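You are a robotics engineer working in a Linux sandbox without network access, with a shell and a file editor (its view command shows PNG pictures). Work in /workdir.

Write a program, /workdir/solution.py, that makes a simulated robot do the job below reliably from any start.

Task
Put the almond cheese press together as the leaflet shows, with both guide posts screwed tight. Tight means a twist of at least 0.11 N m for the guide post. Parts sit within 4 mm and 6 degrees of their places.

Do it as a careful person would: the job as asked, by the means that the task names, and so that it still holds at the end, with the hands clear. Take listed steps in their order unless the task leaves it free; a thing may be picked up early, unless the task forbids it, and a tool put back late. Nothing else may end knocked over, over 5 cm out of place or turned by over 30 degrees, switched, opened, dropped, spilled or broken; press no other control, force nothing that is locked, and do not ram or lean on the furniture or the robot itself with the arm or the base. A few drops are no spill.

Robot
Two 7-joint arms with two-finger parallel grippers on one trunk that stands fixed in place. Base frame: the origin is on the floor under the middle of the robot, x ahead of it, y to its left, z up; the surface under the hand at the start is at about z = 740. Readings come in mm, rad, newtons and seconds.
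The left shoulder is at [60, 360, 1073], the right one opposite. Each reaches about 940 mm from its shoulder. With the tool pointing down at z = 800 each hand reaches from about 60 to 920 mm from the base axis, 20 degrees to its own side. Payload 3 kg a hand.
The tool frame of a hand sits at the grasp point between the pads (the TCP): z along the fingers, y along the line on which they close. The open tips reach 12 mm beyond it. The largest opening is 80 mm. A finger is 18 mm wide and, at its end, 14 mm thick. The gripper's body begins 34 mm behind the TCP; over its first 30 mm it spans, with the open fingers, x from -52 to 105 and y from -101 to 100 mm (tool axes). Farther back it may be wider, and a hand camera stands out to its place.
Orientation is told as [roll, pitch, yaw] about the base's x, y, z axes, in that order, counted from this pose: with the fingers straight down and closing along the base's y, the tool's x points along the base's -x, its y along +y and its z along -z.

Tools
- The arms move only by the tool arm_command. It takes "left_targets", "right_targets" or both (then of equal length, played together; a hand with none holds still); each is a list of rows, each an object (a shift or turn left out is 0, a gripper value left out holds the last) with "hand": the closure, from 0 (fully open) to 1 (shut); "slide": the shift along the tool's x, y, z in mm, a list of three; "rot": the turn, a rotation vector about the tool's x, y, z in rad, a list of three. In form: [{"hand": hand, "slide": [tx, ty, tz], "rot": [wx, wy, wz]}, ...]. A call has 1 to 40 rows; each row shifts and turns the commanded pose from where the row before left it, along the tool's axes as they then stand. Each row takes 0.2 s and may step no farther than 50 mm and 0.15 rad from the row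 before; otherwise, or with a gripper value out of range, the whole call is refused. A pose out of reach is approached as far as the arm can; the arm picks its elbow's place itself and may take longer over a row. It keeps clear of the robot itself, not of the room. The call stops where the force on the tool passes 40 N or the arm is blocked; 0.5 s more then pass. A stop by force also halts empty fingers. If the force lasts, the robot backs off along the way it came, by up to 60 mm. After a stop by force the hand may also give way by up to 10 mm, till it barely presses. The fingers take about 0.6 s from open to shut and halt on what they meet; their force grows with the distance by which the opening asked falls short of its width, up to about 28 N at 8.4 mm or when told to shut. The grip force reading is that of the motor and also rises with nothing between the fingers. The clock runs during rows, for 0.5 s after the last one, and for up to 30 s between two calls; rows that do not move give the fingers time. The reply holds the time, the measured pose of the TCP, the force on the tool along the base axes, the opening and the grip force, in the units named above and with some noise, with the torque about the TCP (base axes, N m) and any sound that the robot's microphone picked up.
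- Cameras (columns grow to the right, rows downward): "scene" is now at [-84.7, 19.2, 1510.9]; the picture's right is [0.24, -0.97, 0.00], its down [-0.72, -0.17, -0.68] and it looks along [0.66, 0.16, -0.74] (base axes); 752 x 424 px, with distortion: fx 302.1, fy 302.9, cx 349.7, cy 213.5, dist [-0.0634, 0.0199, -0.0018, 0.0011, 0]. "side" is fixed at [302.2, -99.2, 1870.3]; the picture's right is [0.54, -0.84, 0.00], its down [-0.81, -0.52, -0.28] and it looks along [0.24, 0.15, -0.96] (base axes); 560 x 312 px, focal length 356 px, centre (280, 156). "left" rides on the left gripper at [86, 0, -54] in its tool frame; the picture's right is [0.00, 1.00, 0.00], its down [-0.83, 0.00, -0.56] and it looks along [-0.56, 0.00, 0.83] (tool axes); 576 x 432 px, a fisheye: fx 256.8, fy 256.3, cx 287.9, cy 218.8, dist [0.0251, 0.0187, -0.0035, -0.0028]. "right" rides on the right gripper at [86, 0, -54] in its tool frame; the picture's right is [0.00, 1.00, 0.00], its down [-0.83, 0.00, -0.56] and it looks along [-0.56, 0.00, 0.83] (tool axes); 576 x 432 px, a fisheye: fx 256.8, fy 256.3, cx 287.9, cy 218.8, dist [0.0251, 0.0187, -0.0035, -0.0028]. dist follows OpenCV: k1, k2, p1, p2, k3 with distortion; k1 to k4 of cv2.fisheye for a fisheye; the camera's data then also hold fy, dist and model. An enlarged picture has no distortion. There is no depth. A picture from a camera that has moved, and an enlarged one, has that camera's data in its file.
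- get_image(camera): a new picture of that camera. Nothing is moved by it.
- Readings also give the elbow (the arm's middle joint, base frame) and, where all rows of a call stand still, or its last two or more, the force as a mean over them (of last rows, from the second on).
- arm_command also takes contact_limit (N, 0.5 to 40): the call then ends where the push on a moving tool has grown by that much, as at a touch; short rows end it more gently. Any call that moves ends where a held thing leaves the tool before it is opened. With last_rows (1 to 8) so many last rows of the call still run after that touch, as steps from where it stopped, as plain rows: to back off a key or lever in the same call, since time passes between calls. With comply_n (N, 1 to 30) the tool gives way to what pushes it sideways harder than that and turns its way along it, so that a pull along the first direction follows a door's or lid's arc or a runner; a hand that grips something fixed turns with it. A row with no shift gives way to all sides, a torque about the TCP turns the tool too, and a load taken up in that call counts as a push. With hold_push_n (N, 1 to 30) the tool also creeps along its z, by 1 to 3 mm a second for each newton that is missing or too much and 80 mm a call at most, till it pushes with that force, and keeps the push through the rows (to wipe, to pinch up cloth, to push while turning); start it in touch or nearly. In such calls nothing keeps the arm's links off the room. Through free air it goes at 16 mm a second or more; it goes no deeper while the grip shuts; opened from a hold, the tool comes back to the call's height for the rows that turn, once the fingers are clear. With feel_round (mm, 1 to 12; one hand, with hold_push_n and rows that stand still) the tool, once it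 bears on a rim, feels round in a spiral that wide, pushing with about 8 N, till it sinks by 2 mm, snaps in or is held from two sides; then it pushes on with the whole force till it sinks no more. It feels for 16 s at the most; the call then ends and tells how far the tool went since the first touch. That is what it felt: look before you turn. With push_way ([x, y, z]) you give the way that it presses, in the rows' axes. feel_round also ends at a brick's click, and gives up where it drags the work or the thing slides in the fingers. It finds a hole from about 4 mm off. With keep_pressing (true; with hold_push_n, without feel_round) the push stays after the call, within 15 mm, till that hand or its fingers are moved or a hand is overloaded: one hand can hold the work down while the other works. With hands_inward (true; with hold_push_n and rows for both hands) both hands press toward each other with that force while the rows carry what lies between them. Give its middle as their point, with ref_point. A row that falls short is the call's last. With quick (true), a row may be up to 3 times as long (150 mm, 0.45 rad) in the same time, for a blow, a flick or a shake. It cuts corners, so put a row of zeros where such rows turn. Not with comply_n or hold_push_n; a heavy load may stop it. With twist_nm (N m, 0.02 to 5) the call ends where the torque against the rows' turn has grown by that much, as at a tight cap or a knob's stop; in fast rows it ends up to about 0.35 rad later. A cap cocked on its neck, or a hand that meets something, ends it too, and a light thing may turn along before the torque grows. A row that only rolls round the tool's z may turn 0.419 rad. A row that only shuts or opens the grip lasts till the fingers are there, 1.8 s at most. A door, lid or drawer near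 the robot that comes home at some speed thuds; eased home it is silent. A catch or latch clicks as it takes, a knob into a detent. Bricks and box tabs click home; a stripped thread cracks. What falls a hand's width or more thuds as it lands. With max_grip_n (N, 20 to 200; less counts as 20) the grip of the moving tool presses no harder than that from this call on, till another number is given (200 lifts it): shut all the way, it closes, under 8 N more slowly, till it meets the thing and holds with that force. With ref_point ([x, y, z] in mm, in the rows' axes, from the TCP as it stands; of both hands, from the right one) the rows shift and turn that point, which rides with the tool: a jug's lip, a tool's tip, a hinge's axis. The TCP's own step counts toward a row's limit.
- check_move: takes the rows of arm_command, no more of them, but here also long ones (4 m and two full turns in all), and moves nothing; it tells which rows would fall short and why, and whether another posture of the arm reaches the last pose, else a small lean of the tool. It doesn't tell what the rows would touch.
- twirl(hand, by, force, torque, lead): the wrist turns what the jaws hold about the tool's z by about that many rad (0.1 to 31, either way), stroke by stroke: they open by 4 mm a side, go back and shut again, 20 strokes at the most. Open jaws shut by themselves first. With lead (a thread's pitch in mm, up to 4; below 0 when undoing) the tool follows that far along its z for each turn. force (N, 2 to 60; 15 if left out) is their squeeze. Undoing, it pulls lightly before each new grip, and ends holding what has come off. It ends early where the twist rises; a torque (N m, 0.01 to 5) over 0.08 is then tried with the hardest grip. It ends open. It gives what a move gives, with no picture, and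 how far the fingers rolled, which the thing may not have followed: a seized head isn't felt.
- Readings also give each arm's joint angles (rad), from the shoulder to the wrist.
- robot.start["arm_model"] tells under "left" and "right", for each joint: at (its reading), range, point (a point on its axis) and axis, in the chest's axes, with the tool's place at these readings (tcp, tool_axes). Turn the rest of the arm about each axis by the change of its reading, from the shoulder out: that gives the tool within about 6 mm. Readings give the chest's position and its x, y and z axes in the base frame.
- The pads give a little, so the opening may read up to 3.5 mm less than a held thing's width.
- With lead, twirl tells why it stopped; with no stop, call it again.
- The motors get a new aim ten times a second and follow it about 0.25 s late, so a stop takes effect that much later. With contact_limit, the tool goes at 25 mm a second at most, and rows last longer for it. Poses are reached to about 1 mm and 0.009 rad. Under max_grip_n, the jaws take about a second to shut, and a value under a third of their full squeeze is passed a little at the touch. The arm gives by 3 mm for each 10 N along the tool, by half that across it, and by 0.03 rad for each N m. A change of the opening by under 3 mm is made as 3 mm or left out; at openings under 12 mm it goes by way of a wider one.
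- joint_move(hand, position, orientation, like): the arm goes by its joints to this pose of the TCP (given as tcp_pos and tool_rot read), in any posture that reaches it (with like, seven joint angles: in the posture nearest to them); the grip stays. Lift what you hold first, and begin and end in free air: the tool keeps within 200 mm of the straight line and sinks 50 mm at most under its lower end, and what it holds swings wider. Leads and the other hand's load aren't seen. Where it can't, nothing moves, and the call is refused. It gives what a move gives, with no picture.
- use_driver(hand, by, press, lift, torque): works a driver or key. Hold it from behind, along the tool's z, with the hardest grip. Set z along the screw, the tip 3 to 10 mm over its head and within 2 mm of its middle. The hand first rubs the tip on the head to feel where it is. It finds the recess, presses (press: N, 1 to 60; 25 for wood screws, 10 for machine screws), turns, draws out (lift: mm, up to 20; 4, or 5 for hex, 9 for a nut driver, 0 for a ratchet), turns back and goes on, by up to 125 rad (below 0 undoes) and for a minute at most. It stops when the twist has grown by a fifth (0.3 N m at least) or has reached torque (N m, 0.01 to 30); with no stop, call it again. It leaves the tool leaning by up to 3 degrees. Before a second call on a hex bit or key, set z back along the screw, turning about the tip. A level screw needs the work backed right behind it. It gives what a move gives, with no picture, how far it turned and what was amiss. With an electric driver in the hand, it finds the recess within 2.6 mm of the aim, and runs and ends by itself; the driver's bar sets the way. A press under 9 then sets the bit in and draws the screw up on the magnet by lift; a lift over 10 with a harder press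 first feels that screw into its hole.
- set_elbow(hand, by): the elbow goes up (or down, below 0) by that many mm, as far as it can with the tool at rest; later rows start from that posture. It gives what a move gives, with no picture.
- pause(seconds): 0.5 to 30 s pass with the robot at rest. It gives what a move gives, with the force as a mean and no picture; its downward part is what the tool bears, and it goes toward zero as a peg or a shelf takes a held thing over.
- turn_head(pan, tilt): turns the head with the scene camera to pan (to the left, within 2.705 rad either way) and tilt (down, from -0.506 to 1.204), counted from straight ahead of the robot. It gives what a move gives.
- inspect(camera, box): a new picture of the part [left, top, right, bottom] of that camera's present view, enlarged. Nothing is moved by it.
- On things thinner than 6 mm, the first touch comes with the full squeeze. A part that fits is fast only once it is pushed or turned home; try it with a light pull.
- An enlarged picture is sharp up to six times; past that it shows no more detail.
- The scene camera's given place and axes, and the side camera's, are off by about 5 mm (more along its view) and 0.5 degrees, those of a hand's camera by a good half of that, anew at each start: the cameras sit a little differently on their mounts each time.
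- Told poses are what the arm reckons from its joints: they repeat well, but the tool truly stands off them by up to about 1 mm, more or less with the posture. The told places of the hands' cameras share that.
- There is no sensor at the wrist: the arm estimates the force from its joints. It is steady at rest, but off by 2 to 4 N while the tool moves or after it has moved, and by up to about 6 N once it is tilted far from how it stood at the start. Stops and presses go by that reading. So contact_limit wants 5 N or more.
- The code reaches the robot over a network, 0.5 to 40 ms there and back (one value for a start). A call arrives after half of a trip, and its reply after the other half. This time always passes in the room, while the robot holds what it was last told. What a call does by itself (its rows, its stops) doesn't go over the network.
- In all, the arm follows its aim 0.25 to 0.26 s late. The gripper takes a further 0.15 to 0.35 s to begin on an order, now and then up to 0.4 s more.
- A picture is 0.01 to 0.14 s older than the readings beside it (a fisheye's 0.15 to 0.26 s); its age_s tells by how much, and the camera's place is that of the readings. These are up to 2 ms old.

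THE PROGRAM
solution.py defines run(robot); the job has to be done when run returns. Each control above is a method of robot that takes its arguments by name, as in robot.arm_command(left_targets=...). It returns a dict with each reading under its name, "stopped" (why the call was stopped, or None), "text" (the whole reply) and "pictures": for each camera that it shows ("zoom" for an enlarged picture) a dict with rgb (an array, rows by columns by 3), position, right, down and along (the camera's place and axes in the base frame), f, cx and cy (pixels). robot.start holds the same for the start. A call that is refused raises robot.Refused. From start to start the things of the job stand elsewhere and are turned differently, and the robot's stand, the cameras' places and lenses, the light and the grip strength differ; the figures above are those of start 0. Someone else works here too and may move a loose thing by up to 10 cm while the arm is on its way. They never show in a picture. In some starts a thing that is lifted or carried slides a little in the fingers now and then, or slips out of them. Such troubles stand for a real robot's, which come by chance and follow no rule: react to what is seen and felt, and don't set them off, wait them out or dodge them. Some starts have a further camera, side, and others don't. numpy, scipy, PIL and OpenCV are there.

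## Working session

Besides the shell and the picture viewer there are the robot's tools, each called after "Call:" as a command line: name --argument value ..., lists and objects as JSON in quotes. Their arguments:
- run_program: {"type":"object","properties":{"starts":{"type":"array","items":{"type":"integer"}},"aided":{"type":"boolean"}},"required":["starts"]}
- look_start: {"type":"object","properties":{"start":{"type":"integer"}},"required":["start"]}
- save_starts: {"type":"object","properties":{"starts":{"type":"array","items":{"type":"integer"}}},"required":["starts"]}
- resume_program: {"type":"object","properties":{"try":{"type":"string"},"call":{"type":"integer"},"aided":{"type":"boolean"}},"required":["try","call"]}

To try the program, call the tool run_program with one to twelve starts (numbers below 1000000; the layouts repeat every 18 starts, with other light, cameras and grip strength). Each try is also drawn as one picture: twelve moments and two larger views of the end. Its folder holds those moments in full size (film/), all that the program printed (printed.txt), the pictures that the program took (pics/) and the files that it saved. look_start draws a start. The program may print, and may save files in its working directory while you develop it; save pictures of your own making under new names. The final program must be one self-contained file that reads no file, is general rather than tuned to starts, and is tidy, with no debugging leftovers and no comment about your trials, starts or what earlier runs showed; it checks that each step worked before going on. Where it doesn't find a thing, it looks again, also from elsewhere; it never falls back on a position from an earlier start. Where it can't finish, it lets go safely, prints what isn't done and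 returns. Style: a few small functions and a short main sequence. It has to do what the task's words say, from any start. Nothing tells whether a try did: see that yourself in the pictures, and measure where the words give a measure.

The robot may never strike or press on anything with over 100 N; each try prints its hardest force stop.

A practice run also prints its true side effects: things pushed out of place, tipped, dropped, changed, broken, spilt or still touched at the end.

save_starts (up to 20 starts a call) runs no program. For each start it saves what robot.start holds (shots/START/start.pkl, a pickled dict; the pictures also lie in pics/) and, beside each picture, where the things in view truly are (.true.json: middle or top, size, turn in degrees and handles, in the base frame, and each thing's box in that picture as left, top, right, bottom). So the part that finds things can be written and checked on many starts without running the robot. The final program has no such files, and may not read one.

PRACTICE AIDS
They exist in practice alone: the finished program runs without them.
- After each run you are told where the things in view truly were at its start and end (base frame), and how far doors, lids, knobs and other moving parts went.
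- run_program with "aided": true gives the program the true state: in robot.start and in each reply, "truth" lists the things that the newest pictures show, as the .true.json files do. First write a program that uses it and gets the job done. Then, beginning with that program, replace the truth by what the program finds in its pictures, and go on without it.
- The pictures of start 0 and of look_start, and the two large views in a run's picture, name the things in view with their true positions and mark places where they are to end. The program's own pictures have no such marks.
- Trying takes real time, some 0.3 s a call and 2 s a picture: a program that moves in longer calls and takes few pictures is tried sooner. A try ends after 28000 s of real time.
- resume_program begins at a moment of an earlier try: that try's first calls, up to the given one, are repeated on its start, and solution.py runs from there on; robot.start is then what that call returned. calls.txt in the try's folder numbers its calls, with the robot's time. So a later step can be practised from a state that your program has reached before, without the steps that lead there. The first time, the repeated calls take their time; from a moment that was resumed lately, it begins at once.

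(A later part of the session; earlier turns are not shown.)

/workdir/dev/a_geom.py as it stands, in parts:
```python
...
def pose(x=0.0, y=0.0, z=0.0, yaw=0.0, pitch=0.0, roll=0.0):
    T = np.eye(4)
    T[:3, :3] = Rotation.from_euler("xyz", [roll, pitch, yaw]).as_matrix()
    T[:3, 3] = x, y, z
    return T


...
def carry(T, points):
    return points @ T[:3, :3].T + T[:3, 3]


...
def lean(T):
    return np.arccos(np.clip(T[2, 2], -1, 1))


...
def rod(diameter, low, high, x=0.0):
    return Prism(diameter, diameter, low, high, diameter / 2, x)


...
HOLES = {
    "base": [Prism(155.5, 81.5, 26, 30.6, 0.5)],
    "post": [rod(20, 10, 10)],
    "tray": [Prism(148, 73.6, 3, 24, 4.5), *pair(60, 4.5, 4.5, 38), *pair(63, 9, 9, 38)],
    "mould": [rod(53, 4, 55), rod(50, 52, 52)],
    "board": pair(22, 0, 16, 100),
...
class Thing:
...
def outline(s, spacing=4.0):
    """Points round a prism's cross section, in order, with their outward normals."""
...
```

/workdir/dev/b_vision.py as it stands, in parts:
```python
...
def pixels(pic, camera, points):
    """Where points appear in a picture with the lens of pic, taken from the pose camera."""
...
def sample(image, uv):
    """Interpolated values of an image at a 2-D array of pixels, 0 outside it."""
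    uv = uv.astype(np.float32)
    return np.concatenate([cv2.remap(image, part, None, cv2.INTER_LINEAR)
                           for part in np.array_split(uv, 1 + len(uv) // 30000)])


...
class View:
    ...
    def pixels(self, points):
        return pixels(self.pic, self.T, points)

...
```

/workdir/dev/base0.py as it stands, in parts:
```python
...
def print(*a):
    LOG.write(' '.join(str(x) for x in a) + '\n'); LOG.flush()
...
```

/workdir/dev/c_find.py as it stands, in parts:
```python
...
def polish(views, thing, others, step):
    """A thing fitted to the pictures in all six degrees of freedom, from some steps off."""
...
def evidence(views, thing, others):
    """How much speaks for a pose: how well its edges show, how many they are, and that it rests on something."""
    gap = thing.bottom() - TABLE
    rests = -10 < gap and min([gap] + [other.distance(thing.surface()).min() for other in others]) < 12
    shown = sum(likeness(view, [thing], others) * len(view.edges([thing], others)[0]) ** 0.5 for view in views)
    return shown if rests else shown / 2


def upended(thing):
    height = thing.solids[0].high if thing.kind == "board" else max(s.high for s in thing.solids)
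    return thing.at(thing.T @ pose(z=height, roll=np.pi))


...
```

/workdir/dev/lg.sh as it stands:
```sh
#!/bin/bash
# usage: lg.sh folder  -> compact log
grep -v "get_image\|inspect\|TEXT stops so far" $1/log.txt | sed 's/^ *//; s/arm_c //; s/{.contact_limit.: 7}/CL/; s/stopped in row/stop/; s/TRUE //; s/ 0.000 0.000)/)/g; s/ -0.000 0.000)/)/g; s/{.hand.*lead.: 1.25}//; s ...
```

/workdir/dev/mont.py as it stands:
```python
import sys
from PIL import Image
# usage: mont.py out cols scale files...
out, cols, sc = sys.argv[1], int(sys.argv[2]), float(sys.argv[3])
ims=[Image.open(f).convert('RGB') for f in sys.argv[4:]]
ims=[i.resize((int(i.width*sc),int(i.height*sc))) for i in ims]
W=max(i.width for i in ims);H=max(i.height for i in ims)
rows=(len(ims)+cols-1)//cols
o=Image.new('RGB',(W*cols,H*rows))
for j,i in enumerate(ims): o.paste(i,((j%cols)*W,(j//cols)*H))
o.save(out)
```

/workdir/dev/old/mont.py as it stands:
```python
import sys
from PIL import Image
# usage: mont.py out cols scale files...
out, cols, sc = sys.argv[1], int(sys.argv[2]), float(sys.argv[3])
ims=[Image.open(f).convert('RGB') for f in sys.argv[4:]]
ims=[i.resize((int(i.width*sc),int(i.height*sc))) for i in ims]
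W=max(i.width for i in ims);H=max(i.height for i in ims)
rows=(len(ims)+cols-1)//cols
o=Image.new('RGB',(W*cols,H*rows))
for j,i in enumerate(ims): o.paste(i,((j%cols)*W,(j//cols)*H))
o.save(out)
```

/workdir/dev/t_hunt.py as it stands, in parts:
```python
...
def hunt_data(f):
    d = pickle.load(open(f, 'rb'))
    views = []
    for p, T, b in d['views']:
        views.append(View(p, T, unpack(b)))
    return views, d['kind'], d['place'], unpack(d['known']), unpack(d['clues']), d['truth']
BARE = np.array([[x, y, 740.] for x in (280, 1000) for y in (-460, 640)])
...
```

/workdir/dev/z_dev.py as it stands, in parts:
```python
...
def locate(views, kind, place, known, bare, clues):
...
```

```bash
cd /workdir/dev; ./lg.sh ../runs/024_start100 330 | grep "LOCATE\|> set_aside\|> take\|TROUBLE\|> push\|> set_down\|bring_down [-0-9]\|^hold\|CL" | uniq | sed 's/array.*)) / /' | cut -c1-235 | head -48
```

```text
LOCATE hunt004 post [689. 309.] 9s ('post(788.3 345.2 750.3 | 1.541 1.569 3.142)', 'mid',  [([747.0, 443.0, 838.0], 0, [754.0, 923.0]), ([786.0, 260.0, 750.0], 90, [740.0, 761.0])]
> set_aside  post(788.3 345.2 750.3 | 1.541 1.569 3.142) (655.3 262.6 771.0 | 1.578)
> push  post(788.3 345.2 750.3 | 1.541 1.569 3.142) 
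#27 t232 l 20 CL [813.3, 260.0, 758.3] [-0.003, -0.302, -0.265] F [-0.6, -0.5, 0.8] w 0.0 q [-0.1  1.   0.2] 
#28 t237 l 23 CL [747.7, 259.8, 758.6] [-0.003, -0.302, -0.265] F [-1.8, -0.1, 0.3] w 0.0 q [-0.1  0.9  0.2] 
LOCATE hunt008 post [788.34 345.19] 8s ('post(715.4 186.7 763.8 | -1.721 1.478 -3.142)', 'mid',  [([747.0, 443.0, 838.0], 0, [754.0, 923.0]), ([730.0, 266.0, 750.0], 90, [738.0, 762.0])]
> set_aside  post(715.4 186.7 763.8 | -1.721 1.478 -3.142) (656.1 262.7 771.0 | 1.574)
> take  post(715.4 186.7 763.8 | -1.721 1.478 -3.142) Plan(25.96 left g(-10.0 0.0 142.2 | 3.142 -1.492 3.142) w20 from (715.4 186.7 763.8 | -1.721 1.478 -3.142) to (350.0 -150.0 750.0 | 0.000 1.571 1.047))
#60 t305 l 21 CL [737.7, 328.7, 760.5] [0.0, 0.016, 1.447] F [-1.0, -1.5, 0.2] w 34.1 q [ 0.2  0.9 -0.2] 
hold post [-1.75 -0.17 -5.03 | -0.0003 0.0003 -0.0000] [730.0, 266.0] z[767.0, 792.0] yaw -7.0 tilt 90 err [-10.16 -80.63]
> set_down  left (350.0 -150.0 750.0 | 0.000 1.571 1.047)
hold post [-4.73 -0.25 -4.12 | -0.0004 -0.0316 -0.0000] [391.0, -222.0] z[769.0, 808.0] yaw -167.0 tilt 95 err [-42.26  74.31]
#73 t320 l 8 CL [422.5, -277.3, 760.4] [0.004, -0.047, -1.049] F [-1.7, -0.9, 1.7] w 18.7 q [0.8 1.  0.3] 
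= bring_down -3.8228141434054805
> take  post(744.7 444.4 754.0 | 1.481) Plan(0.00 left g(0.0 0.0 143.0 | 0.000) w20 from (744.7 444.4 754.0 | -0.613) to (654.9 262.6 771.0 | -1.038))
#94 t341 l 21 CL [745.0, 444.7, 896.4] [-0.004, 0.0, -0.613] F [-1.4, -0.7, 0.2] w 33.7 q [-0.2  0.6  0.1] 
hold post [0.22 0.36 0.84 | 0.0015 -0.0000 -0.0000] [747.0, 443.0] z[784.0, 954.0] yaw -95.0 tilt 0 err [-1.81  1.48]
hold post [0.65 0.31 0.71 | 0.0026 -0.0007 0.0000] [656.0, 261.0] z[803.0, 972.0] yaw -119.0 tilt 1 err [0.38 1.07]
#104 t351 l 7 CL [654.6, 263.6, 913.3] [-0.004, 0.0, -1.042] F [-2.2, 0.7, -0.3] w 19.2 q [-0.1  0.4  0.2] stop 7 (left hand): the force on the tool changed by as much as was asked; the c
= bring_down 0.0056060511055875395
#116 t362 l 20 CL [655.4, 263.2, 914.2] [0.003, -0.002, -1.042] F [-0.9, -2.1, 0.3] w 34.3 q [-0.1  0.4  0.2] 
> set_aside  post(350.0 -152.8 750.0 | 0.000 1.571 1.047) (656.5 63.5 771.0 | 1.586)
> take  post(350.0 -152.8 750.0 | 0.000 1.571 1.047) Plan(14.08 right g(-7.8 0.0 149.2 | 0.000 -0.900 0.000) w20 from (350.0 -152.8 750.0 | 0.000 1.571 1.047) to (500.0 25.0 740.0 | 1.833))
#135 t549 r 20 CL [425.4, -283.0, 758.0] [0.002, 0.674, -1.054] F [1.4, -1.0, 2.8] w 33.5 q [ 0.   0.4 -0. ] 
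hold post [-0.33 -0.49 -0.16 | -0.0015 0.0001 -0.0000] [391.0, -225.0] z[767.0, 793.0] yaw -150.0 tilt 90 err [-40.17  71.59]
> set_down  right (500.0 25.0 740.0 | 1.833)
hold post [-1.71 -0.07 0.19 | -0.0039 -0.0573 0.0000] [499.0, 25.0] z[776.0, 945.0] yaw -55.0 tilt 180 err [-1.94  6.22]
#148 t566 r 8 CL [502.1, 18.4, 892.7] [0.005, -0.847, 1.826] F [0.8, -0.4, 3.9] w 18.9 q [-0.1  0.4  0.6] stop 8 (right hand): the force on the tool changed by as much as was asked; the 
= bring_down 2.36421876335487
!! TROUBLE the post is not where it was
LOCATE hunt040 post [500.  25.] 10s ('post(585.5 70.3 752.9 | -1.552 1.551 3.142)', 'mid',  [([654.0, 262.0, 851.0], 0, [766.0, 935.0]), ([586.0, 151.0, 750.0], 90, [736.0, 764.0])]
> set_aside  post(585.5 70.3 752.9 | -1.552 1.551 3.142) (656.2 63.4 771.0 | 1.586)
> push  post(585.5 70.3 752.9 | -1.552 1.551 3.142) 
#180 t640 l 21 CL [584.6, 52.9, 757.8] [0.001, -0.004, 0.0] F [-1.2, -0.2, 0.5] w 0.0 q [0.2 0.7 0.3] 
#181 t649 l 40 CL [584.7, 170.1, 756.8] [0.001, -0.004, 0.0] F [-1.3, -2.5, -0.7] w 0.0 q [-0.   0.6  0.3] 
#182 t650 l 3 CL [584.4, 178.8, 756.9] [0.001, -0.004, -0.001] F [-1.2, -2.0, 0.6] w 0.0 q [-0.   0.6  0.3] 
LOCATE hunt044 post [585.54  70.29] 11s ('post(584.7 361.8 750.0 | -1.571 1.569 0.000)', 'mid',  [([654.0, 262.0, 851.0], 0, [766.0, 935.0]), ([586.0, 277.0, 750.0], 90, [736.0, 764.0])]
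> set_aside  post(584.7 361.8 750.0 | -1.571 1.569 0.000) (656.4 63.1 771.0 | 1.586)
> take  post(584.7 361.8 750.0 | -1.571 1.569 0.000) Plan(28.03 left g(-10.0 0.0 34.2 | 3.142 -1.492 3.142) w20 from (584.7 361.8 750.0 | -1.571 1.569 0.000) to (350.0 -150.0 750.0 | 0.000 1.571 1.047))
#218 t723 l 20 CL [586.1, 327.3, 760.9] [-0.002, -0.079, -1.567] F [-2.1, -0.6, 1.0] w 34.1 q [-0.2  0.6  0.2] 
hold post [0.16 0.34 -0.82 | 0.0005 -0.0002 -0.0000] [586.0, 276.0] z[765.0, 793.0] yaw 0.0 tilt 90 err [ 0.4  85.59]
> set_down  left (350.0 -150.0 750.0 | 0.000 1.571 1.047)
hold post [0.20 0.39 -0.90 | 0.0009 0.0001 -0.0000] [391.0, -225.0] z[776.0, 804.0] yaw 30.0 tilt 90 err [-41.43  74.71]
#232 t739 l 9 CL [367.1, -179.6, 760.7] [0.0, -0.08, -1.042] F [-2.6, -1.4, 0.4] w 18.6 q [0.7 0.7 0.3] stop 9 (left hand): the force on the tool changed by as much as was asked; the c
= bring_down -0.17549781776972395
> set_aside  post(350.5 -150.3 750.0 | 0.000 1.571 1.039) (656.4 63.1 771.0 | 1.586)
> take  post(350.5 -150.3 750.0 | 0.000 1.571 1.039) Plan(14.13 right g(-7.8 0.0 149.2 | 0.000 -0.900 0.000) w20 from (350.5 -150.3 750.0 | 0.000 1.571 1.039) to (500.0 25.0 740.0 | 2.356))
#248 t765 r 21 CL [424.8, -279.8, 757.6] [0.0, 0.675, -1.05] F [2.5, 0.5, 0.6] w 33.8 q [-0.1  0.4  0.1] 
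```

```bash
cd /workdir/dev; python3 t_hunt.py ../runs/024_start100/hunt008.pkl
```

```text
[[-1.38929371e-02 -9.88750724e-01  1.48926127e-01  7.15447191e+02]
 [-9.18392715e-02  1.49572742e-01  9.84476279e-01  1.86662252e+02]
 [-9.95676923e-01 -5.55111512e-17 -9.28841509e-02  7.63842950e+02]
 [ 0.00000000e+00  0.00000000e+00  0.00000000e+00  1.00000000e+00]] [{'name': 'guide post', 'centre': [747.0, 443.0, 838.0], 'size': [20.0, 20.0, 169.0], 'yaw': -95.0, 'tilt': 0, 'foot_top_z': [754.0, 923.0]}, {'name': 'guide post', 'centre': [730.0, 266.0, 750.0], 'size': [20.0, 20.0, 169.0], 'yaw': -7.0, 'tilt': 90, 'foot_top_z': [738.0, 762.0]}]
peak MB 208.27734375
```

View /tmp/h.png

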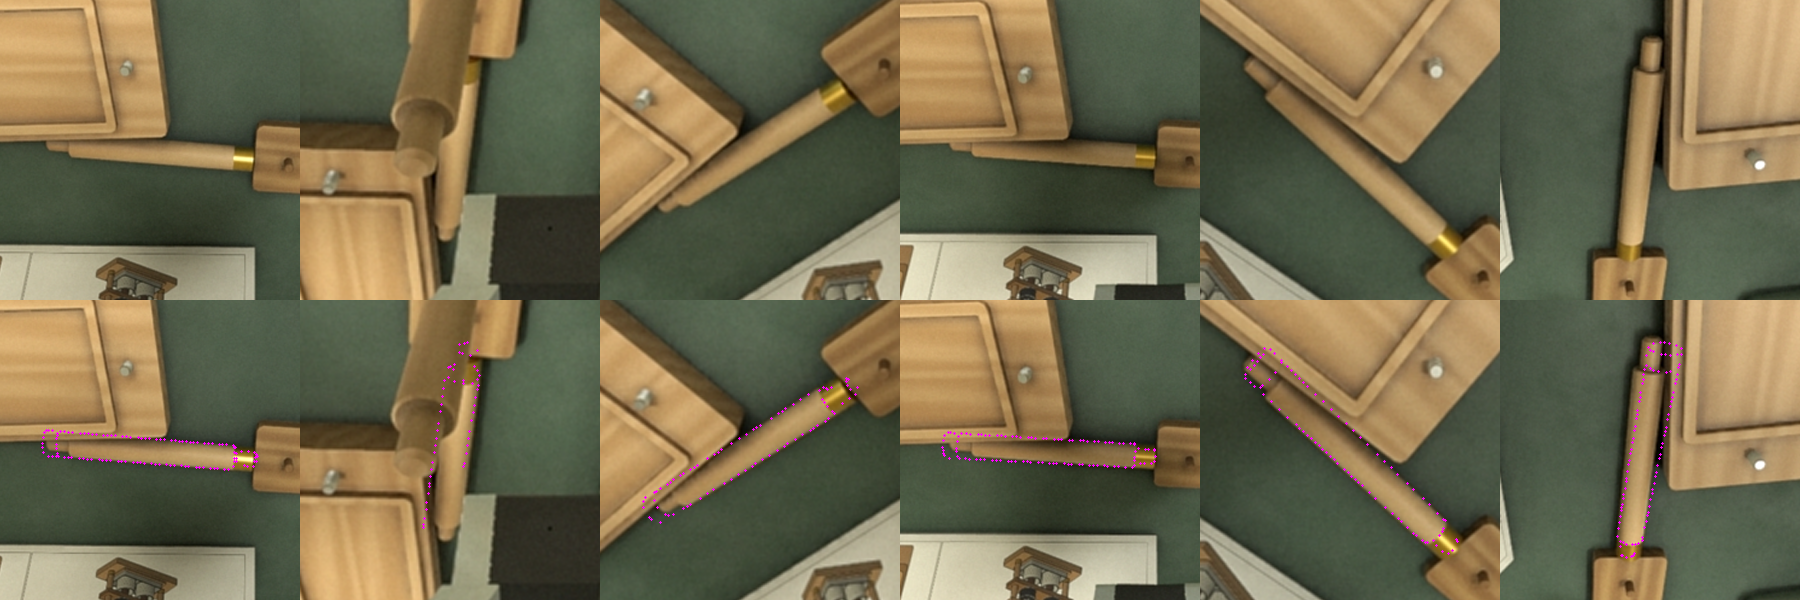

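```bash
cd /workdir/dev; cat > t_brass.py <<'EOF'
from t_hunt import *
views, kind, place, known, clues, truth = hunt_data('../runs/024_start100/hunt008.pkl')
a = np.radians(-97)
t = Thing('post', pose(730 - 84.5 * np.cos(a), 266 - 84.5 * np.sin(a), 750, a, np.pi / 2))
t = polish(views, t, known, 1.5)
print(t.T[:3, 3], np.degrees(lean(t.T)), evidence(views, t, known), evidence(views, polish(views, upended(t), known, 1.5), known), evidence(views, locate(views, kind, place, known, BARE, clues), known))
for v in views:
    p = carry(t.T, np.array([[0, 0, z] for z in np.r_[np.arange(-2, 24, 2), 150, 156, 162]], float)); p += 10 * (v.eye - p) / norm(v.eye - p, axis=1, keepdims=True)
    print(sample(v.colour, v.pixels(p)[:, None])[:, 0, 2].round(2))
EOF
python3 t_brass.py; grep -n "post" ../runs/020_start116/log.txt | grep fit | head -8 | cut -c1-150
```

```text
[739.53967715 350.67003669 750.1088797 ] 90.00523870011193 29.36561460719516 27.924673480723182 22.301658423332352
[0.51 0.55 0.41 0.41 0.42 0.42 0.43 0.44 0.45 0.42 0.41 0.38 0.37 0.42
 0.4  0.41]
[0.54 0.54 0.54 0.54 0.57 0.59 0.6  0.61 0.62 0.62 0.62 0.61 0.61 0.51
 0.51 0.48]
[0.52 0.66 0.97 0.95 0.85 0.88 0.9  0.91 0.92 0.92 0.86 0.71 0.54 0.47
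 0.45 0.43]
[0.82 0.81 0.89 0.91 0.9  0.9  0.9  0.9  0.81 0.64 0.5  0.45 0.45 0.45
 0.43 0.45]
[0.72 0.76 0.76 0.75 0.74 0.71 0.65 0.54 0.44 0.39 0.38 0.38 0.38 0.41
 0.39 0.39]
[1.02 1.03 1.03 1.01 0.92 0.7  0.5  0.42 0.41 0.41 0.41 0.41 0.42 0.42
 0.44 0.44]
128:> fit  post 100
141:      fit32 post(704.6 251.1 754.4 | -1.722 0.000 0.000) d [-1.18 -0.02 0.43 | 0.0000 0.0000 0.0000] q 0.74 like 0.48 TRUE [705.0, 248.0] z[754.0,
143:      fit33 post(705.0 249.9 753.8 | -1.722 0.000 0.000) d [-0.31 0.35 -0.17 | 0.0000 0.0000 0.0000] q 0.86 like 0.50 TRUE [705.0, 248.0] z[754.0,
150:      fit34 post(705.2 249.6 784.0 | -1.726 -0.005 -0.002) d [-0.16 0.40 -0.48 | 0.0010 -0.0003 -0.0000] q 0.81 like 0.53 TRUE [705.0, 249.0] z[78
151:      fit35 post(704.7 246.9 783.6 | -1.726 -0.012 -0.002) d [-0.43 0.29 0.59 | 0.0008 -0.0075 0.0000] q 0.71 like 0.51 TRUE [705.0, 249.0] z[784.
157:      fit36 post(660.5 139.1 804.1 | -1.042 -0.000 0.005) d [0.04 0.05 -0.04 | 0.0004 -0.0002 0.0000] q 0.86 like 0.48 TRUE [660.0, 138.0] z[804.0
158:      fit37 post(661.6 137.3 804.5 | -1.042 -0.023 0.006) d [-0.00 0.05 0.37 | 0.0006 -0.0073 -0.0000] q 0.73 like 0.46 TRUE [660.0, 138.0] z[804.
170:      fit38 post(659.5 141.4 772.1 | -1.042 0.009 0.002) d [0.25 -0.64 -1.91 | 0.0017 0.0091 0.0002] q 0.72 like 0.46 TRUE [661.0, 138.0] z[771.0,
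```

```bash
cd /workdir/dev; python3 mont.py /tmp/m.png 3 0.7 ../runs/020_start116/fit033.jpg ../runs/020_start116/fit034.jpg ../runs/020_start116/fit038.jpg
```

```text
(no output)
```

View /tmp/m.png

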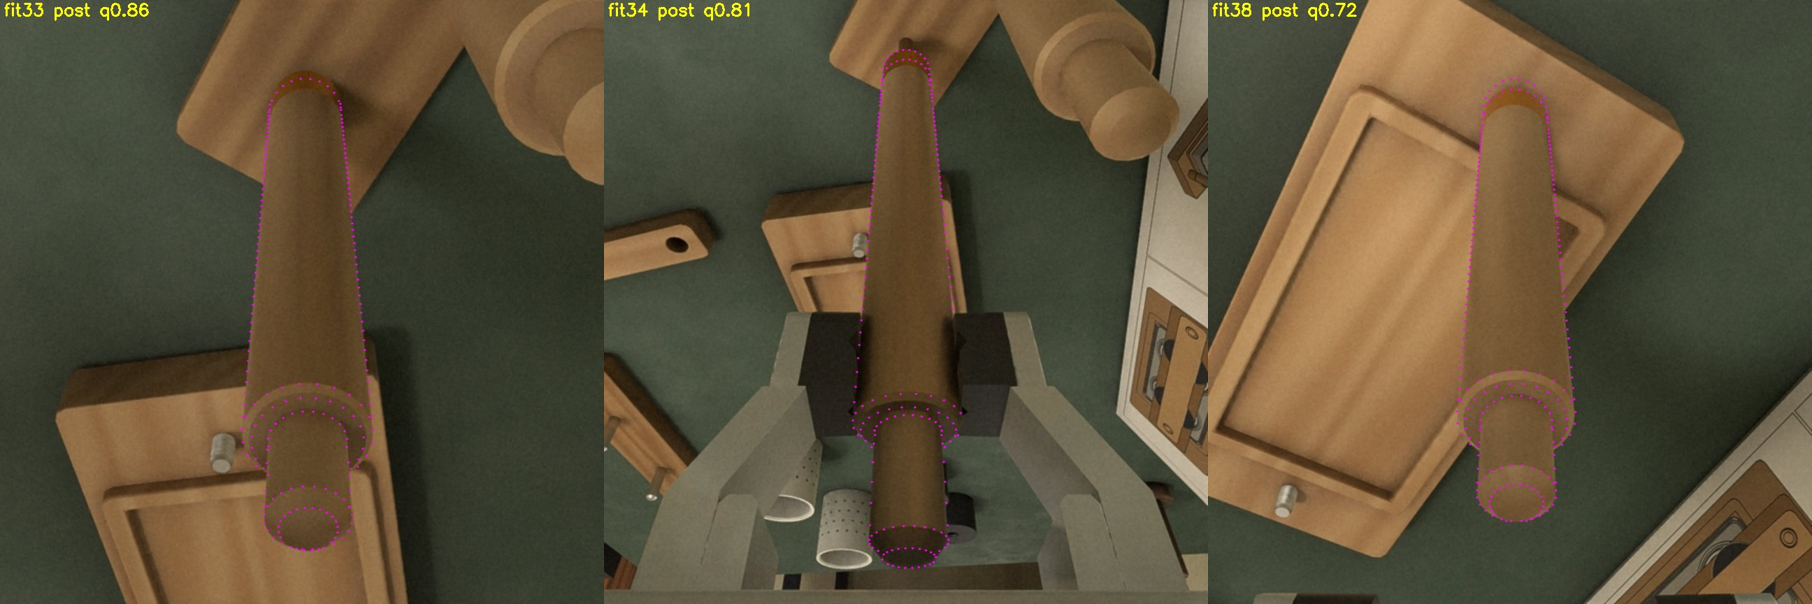

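```bash
cd /workdir/dev; cat > t_brass.py <<'EOF'
from t_hunt import *
for f, T in (('022_start100/hunt039', (789.2, 345.7, 750.0, -1.603, 1.566)), ('022_start104/hunt039', (655.3, 351.8, 750.4, 0.809, 1.568, 3.142)), ('024_start100/hunt044', (584.7, 361.8, 750, -1.571, 1.569))):
    views, kind, place, known, clues, truth = hunt_data('../runs/%s.pkl' % f)
    HOLES['post'] = []
    t = polish(views, Thing('post', pose(*T)), known, 1.5)
    zs = np.arange(-4, 22, 1.0); out = []
    for z in zs:
        ring = Thing('x', t.T, [rod(20, z, z + 0.01)]); s = []
        for v in views:
            p, n = outline(rod(20, 0, 0)); p = carry(t.T, p + [0, 0, z]); n = n @ t.T[:3, :3].T
            k = ((v.eye - p) * n).sum(1) / norm(v.eye - p, axis=1) > 0.3
            if k.any(): s.append(norm(sample(v.colour, v.pixels(p[k] + 0.7 * t.T[:3, 2])[:, None]) - sample(v.colour, v.pixels(p[k] - 0.7 * t.T[:3, 2])[:, None]), axis=2).mean())
        out.append(np.mean(s))
    print(f, dict(zip(zs.astype(int).tolist(), np.round(100 * np.array(out)).astype(int).tolist())))
EOF
python3 t_brass.py
```

```text
022_start100/hunt039 {-4: 8, -3: 11, -2: 14, -1: 18, 0: 19, 1: 17, 2: 13, 3: 9, 4: 6, 5: 3, 6: 2, 7: 2, 8: 2, 9: 2, 10: 2, 11: 2, 12: 4, 13: 7, 14: 10, 15: 14, 16: 15, 17: 13, 18: 9, 19: 5, 20: 3, 21: 2}
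022_start104/hunt039 {-4: 7, -3: 12, -2: 18, -1: 23, 0: 24, 1: 21, 2: 15, 3: 10, 4: 6, 5: 4, 6: 2, 7: 2, 8: 2, 9: 2, 10: 2, 11: 2, 12: 3, 13: 6, 14: 12, 15: 19, 16: 21, 17: 16, 18: 8, 19: 3, 20: 2, 21: 1}
024_start100/hunt044 {-4: 3, -3: 5, -2: 10, -1: 22, 0: 29, 1: 25, 2: 17, 3: 12, 4: 9, 5: 10, 6: 8, 7: 10, 8: 15, 9: 34, 10: 24, 11: 3, 12: 4, 13: 5, 14: 10, 15: 22, 16: 27, 17: 15, 18: 5, 19: 2, 20: 1, 21: 1}
```

```bash
cd /workdir/dev; ls; wc -l a_geom.py b_vision.py c_find.py d_arm.py e_cell.py f_plan.py g_job.py; cat a_geom.py
```

```text
a_geom.py
b_vision.py
base0.py
build.sh
bundle.pkl
bundle.py
c_find.py
common.py
d_arm.py
e1.py
e2.py
e3.py
e4.py
e_cell.py
ed.py
ev.sh
f_plan.py
g_job.py
lg.sh
mont.py
old
old2
old3
old4
old5
ortho.py
q.sh
show.py
t_brass.py
t_cal.py
t_cal2.py
t_col.py
t_det.py
t_dims.py
t_fallen.py
t_fing.py
t_flip.py
t_hunt.py
t_lay.py
t_lie.py
t_loc.py
t_model.py
t_mouth.py
t_pad.py
t_pad2.py
t_pad3.py
t_pad4.py
t_pad5.py
t_plan.py
t_route.py
t_sh.py
t_slips.py
t_stat.py
x1.py
x2.py
x3.py
x4.py
x5.py
z_cfg.py
z_dev.py
z_res.py
  234 a_geom.py
  153 b_vision.py
  226 c_find.py
  150 d_arm.py
  234 e_cell.py
  137 f_plan.py
  337 g_job.py
 1471 total
"""Assemble the almond cheese press: posts, tray, moulds, followers, board, weights, tie bar.

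Every part is a model of upright prisms. The models are matched to the pictures to find,
grip, seat and check the parts, and they keep the hands clear of everything else.
Lengths are in mm, angles in rad, poses are 4x4 matrices in the robot's base frame.
"""
import copy
import itertools
from collections import namedtuple
from contextlib import suppress
from functools import lru_cache

import cv2
import numpy as np
from numpy.linalg import inv, norm
from scipy.ndimage import uniform_filter
from scipy.optimize import least_squares
from scipy.spatial import Delaunay, cKDTree
from scipy.spatial.transform import Rotation

TABLE = 740.0


class Trouble(Exception):
    """A step did not go as planned."""


# ---------------------------------------------------------------- geometry

def pose(x=0.0, y=0.0, z=0.0, yaw=0.0, pitch=0.0, roll=0.0):
    T = np.eye(4)
    T[:3, :3] = Rotation.from_euler("xyz", [roll, pitch, yaw]).as_matrix()
    T[:3, 3] = x, y, z
    return T


def twist(v):
    """The pose made of a shift v[:3] and a rotation vector v[3:]."""
    T = np.eye(4)
    T[:3, :3] = Rotation.from_rotvec(v[3:]).as_matrix()
    T[:3, 3] = v[:3]
    return T


def about(frame, v):
    """The move that a twist makes when it is counted in the frame."""
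    return frame @ twist(v) @ inv(frame)


def carry(T, points):
    return points @ T[:3, :3].T + T[:3, 3]


def heading(T):
    return np.arctan2(T[1, 0], T[0, 0])


def lean(T):
    return np.arccos(np.clip(T[2, 2], -1, 1))


def lifted(T, height):
    return pose(z=height) @ T


def wrap(angle):
    return (angle + np.pi) % (2 * np.pi) - np.pi


Prism = namedtuple("Prism", "length width low high corner x y", defaults=(6.0, 0.0, 0.0))


def rod(diameter, low, high, x=0.0):
    return Prism(diameter, diameter, low, high, diameter / 2, x)


def pair(diameter, low, high, x):
    return [rod(diameter, low, high, x), rod(diameter, low, high, -x)]


SOLIDS = {
    "base": [Prism(244, 112, 0, 26), Prism(170, 97.4, 26, 30.6), *pair(8, 26, 37.5, 100), *pair(6, 30, 39, 100)],
    "post": [rod(20, 0, 149.5), rod(17, 140, 151), rod(12, 151, 167), rod(8, 160, 169)],
    "tray": [Prism(153, 78.6, 0, 24, 7.2)],
    "mould": [rod(58, 0, 55)],
    "follower": [rod(49, 1.5, 10.5), rod(46, 5, 12), rod(24, 12, 74), rod(22, 70, 75)],
    "board": [Prism(240, 52, 0, 16), *pair(10, 16, 40.5, 48), *pair(7, 30, 42, 48)],
    "weight": [rod(54, 0, 31)],
    "bar": [Prism(232, 30, 0, 16)],
    "stand": [Prism(120, 60, 0, 14)],
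    "leaflet": [Prism(420, 303, -4, 0, 0.5, 0, 151.5)],
}
# Cavities and, where they have no height, mere lines on the surface.
HOLES = {
    "base": [Prism(155.5, 81.5, 26, 30.6, 0.5)],
    "post": [rod(20, 10, 10)],
    "tray": [Prism(148, 73.6, 3, 24, 4.5), *pair(60, 4.5, 4.5, 38), *pair(63, 9, 9, 38)],
    "mould": [rod(53, 4, 55), rod(50, 52, 52)],
    "board": pair(22, 0, 16, 100),
    "weight": [rod(14.5, 0, 31), rod(11.2, 29, 29)],
    "bar": pair(13, 0, 16, 100),
}


class Thing:
    def __init__(self, kind, T, solids=None):
        self.kind, self.T = kind, T
        self.solids, self.holes = solids or SOLIDS[kind], HOLES.get(kind, [])

    def at(self, T):
        return Thing(self.kind, T, self.solids)

    @property
    def xy(self):
        return self.T[:2, 3]

    @property
    def middle(self):
        return carry(self.T, np.array([0, 0, max(s.high for s in self.solids) / 2]))

    def distance(self, points):
        """Signed distance of the points from the thing's surface."""
        p = carry(inv(self.T), points)
        best = np.full(len(p), np.inf)
        for s in self.solids:
            u = np.abs(p[:, 0] - s.x) - s.length / 2 + s.corner
            v = np.abs(p[:, 1] - s.y) - s.width / 2 + s.corner
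            side = np.hypot(np.maximum(u, 0), np.maximum(v, 0)) + np.minimum(np.maximum(u, v), 0) - s.corner
            end = np.maximum(s.low - p[:, 2], p[:, 2] - s.high)
            best = np.minimum(best, np.hypot(np.maximum(side, 0), np.maximum(end, 0))
                              + np.minimum(np.maximum(side, end), 0))
        return best

    def hides(self, points, eye, margin):
        """Whether the thing, grown by margin, lies between each point and the eye."""
        p, e = carry(inv(self.T), points), carry(inv(self.T), eye)
        start, step = p @ FACES.T, (e - p) @ FACES.T + 1e-9

        def within(bounds):
            t = (bounds - start) / step
            return np.where(step < 0, t, 0).max(1).clip(0), np.where(step > 0, t, 1).min(1).clip(max=1)

        voids = [within(extent(s) + 0.4 + abs(margin * FACES[:, 2])) for s in self.holes if s.low < s.high]
        hidden = np.zeros(len(p), bool)
        for enter, leave in (within(extent(s) + margin) for s in self.solids):
            hidden |= (enter < leave) & ~np.any([(a <= enter) & (b >= leave) for a, b in voids], axis=0)
        return hidden

    def bottom(self):
        """The height of the thing's lowest point."""
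        return self.T[2, 3] - max(breadth(s, -self.T[2, :3]) for s in self.solids)

    def surface(self):
        return carry(self.T, np.vstack([skin(s) for s in self.solids]))

    def core(self):
        """Forty points spread through the thing, a little under its surface."""
        points = self.surface()
        points = points[np.linspace(0, len(points) - 1, 40).astype(int)]
        return points + 0.15 * (points.mean(0) - points)


FACES = np.array([[np.cos(a), np.sin(a), 0] for a in np.arange(32) * np.pi / 16] + [[0, 0, 1], [0, 0, -1]])


def breadth(s, way):
    """How far a prism reaches along a direction."""
    x, y, z = way
    return (x * s.x + y * s.y + max(z * s.low, z * s.high) + s.corner * np.hypot(x, y)
            + abs(x) * (s.length / 2 - s.corner) + abs(y) * (s.width / 2 - s.corner))


@lru_cache(None)
def extent(s):
    return np.array([breadth(s, way) for way in FACES])


@lru_cache(None)
def outline(s, spacing=4.0):
    """Points round a prism's cross section, in order, with their outward normals."""
    points, normals = [], []
    half = np.array([s.length, s.width]) / 2 - s.corner
    arc = max(2, round(s.corner * np.pi / 2 / spacing), 0 if half.any() or spacing > 4 else 6)
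    corners = half * [[1, 1], [-1, 1], [-1, -1], [1, -1], [1, 1]]
    for k, (a, b) in enumerate(zip(corners, corners[1:])):
        count = round(norm(b - a) / spacing / 1.5)
        angles = np.pi / 2 * (k + np.r_[(np.arange(arc) + 0.5) / arc, np.ones(count)])
        share = np.r_[np.zeros(arc), (np.arange(count) + 0.5) / max(count, 1)]
        normals.append(np.c_[np.cos(angles), np.sin(angles), 0 * angles])
        points.append(np.c_[a + share[:, None] * (b - a) + [s.x, s.y], 0 * share] + s.corner * normals[-1])
    return np.vstack(points), np.vstack(normals)


@lru_cache(None)
def skin(s):
    """Points about 12 mm apart on a prism's surface."""
    ring = outline(s, 9.0)[0]
    levels = np.linspace(s.low, s.high, 2 + int((s.high - s.low) / 14))
    across = [mid + np.linspace(-0.5, 0.5, 2 + int(size / 14))[1:-1] * size
              for mid, size in ((s.x, s.length), (s.y, s.width))]
    caps = np.array(list(itertools.product(*across, (s.low, s.high)))).reshape(-1, 3)
    return np.vstack([ring + [0, 0, z] for z in levels] + [caps])


def edges(things, eye, others=()):
    """The points of the things' edges and silhouettes that the eye sees, with their directions."""
    points, ways = [], []
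    for thing in things:
        e = carry(inv(thing.T), eye)
        p, w = [], []
        for s in thing.solids + thing.holes:
            ring, normals = outline(s)
            for z in (s.high,) if s in thing.holes else (s.low, s.high):
                p.append(ring + [0, 0, z])
                w.append(np.cross([0, 0, 1], normals))
        for s in thing.solids:
            ring, normals = outline(s)
            facing = ((e - ring) * normals).sum(1)
            levels = np.arange(s.low + 2, s.high - 1, 3.0)[:, None] * [0, 0, 1]
            for i in np.flatnonzero(facing * np.roll(facing, 1) < 0):
                share = facing[i] / (facing[i] - facing[i - 1])
                bulge = s.corner * (1 / norm((normals[i] + normals[i - 1]) / 2) - 1) * 4 * share * (1 - share)
                p.append(ring[i] + share * (ring[i - 1] - ring[i]) + bulge * normals[i] + levels)
                w.append(0 * levels + [0, 0, 1])
        points.append(carry(thing.T, np.vstack(p)))
        ways.append(np.vstack(w) @ thing.T[:3, :3].T)
    points, ways = np.vstack(points), np.vstack(ways)
    for group, margin in ((things, -0.35), (others, 2.0)):
        for thing in group:
            seen = ~thing.hides(points, eye, margin)
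            points, ways = points[seen], ways[seen]
    return points, ways
```

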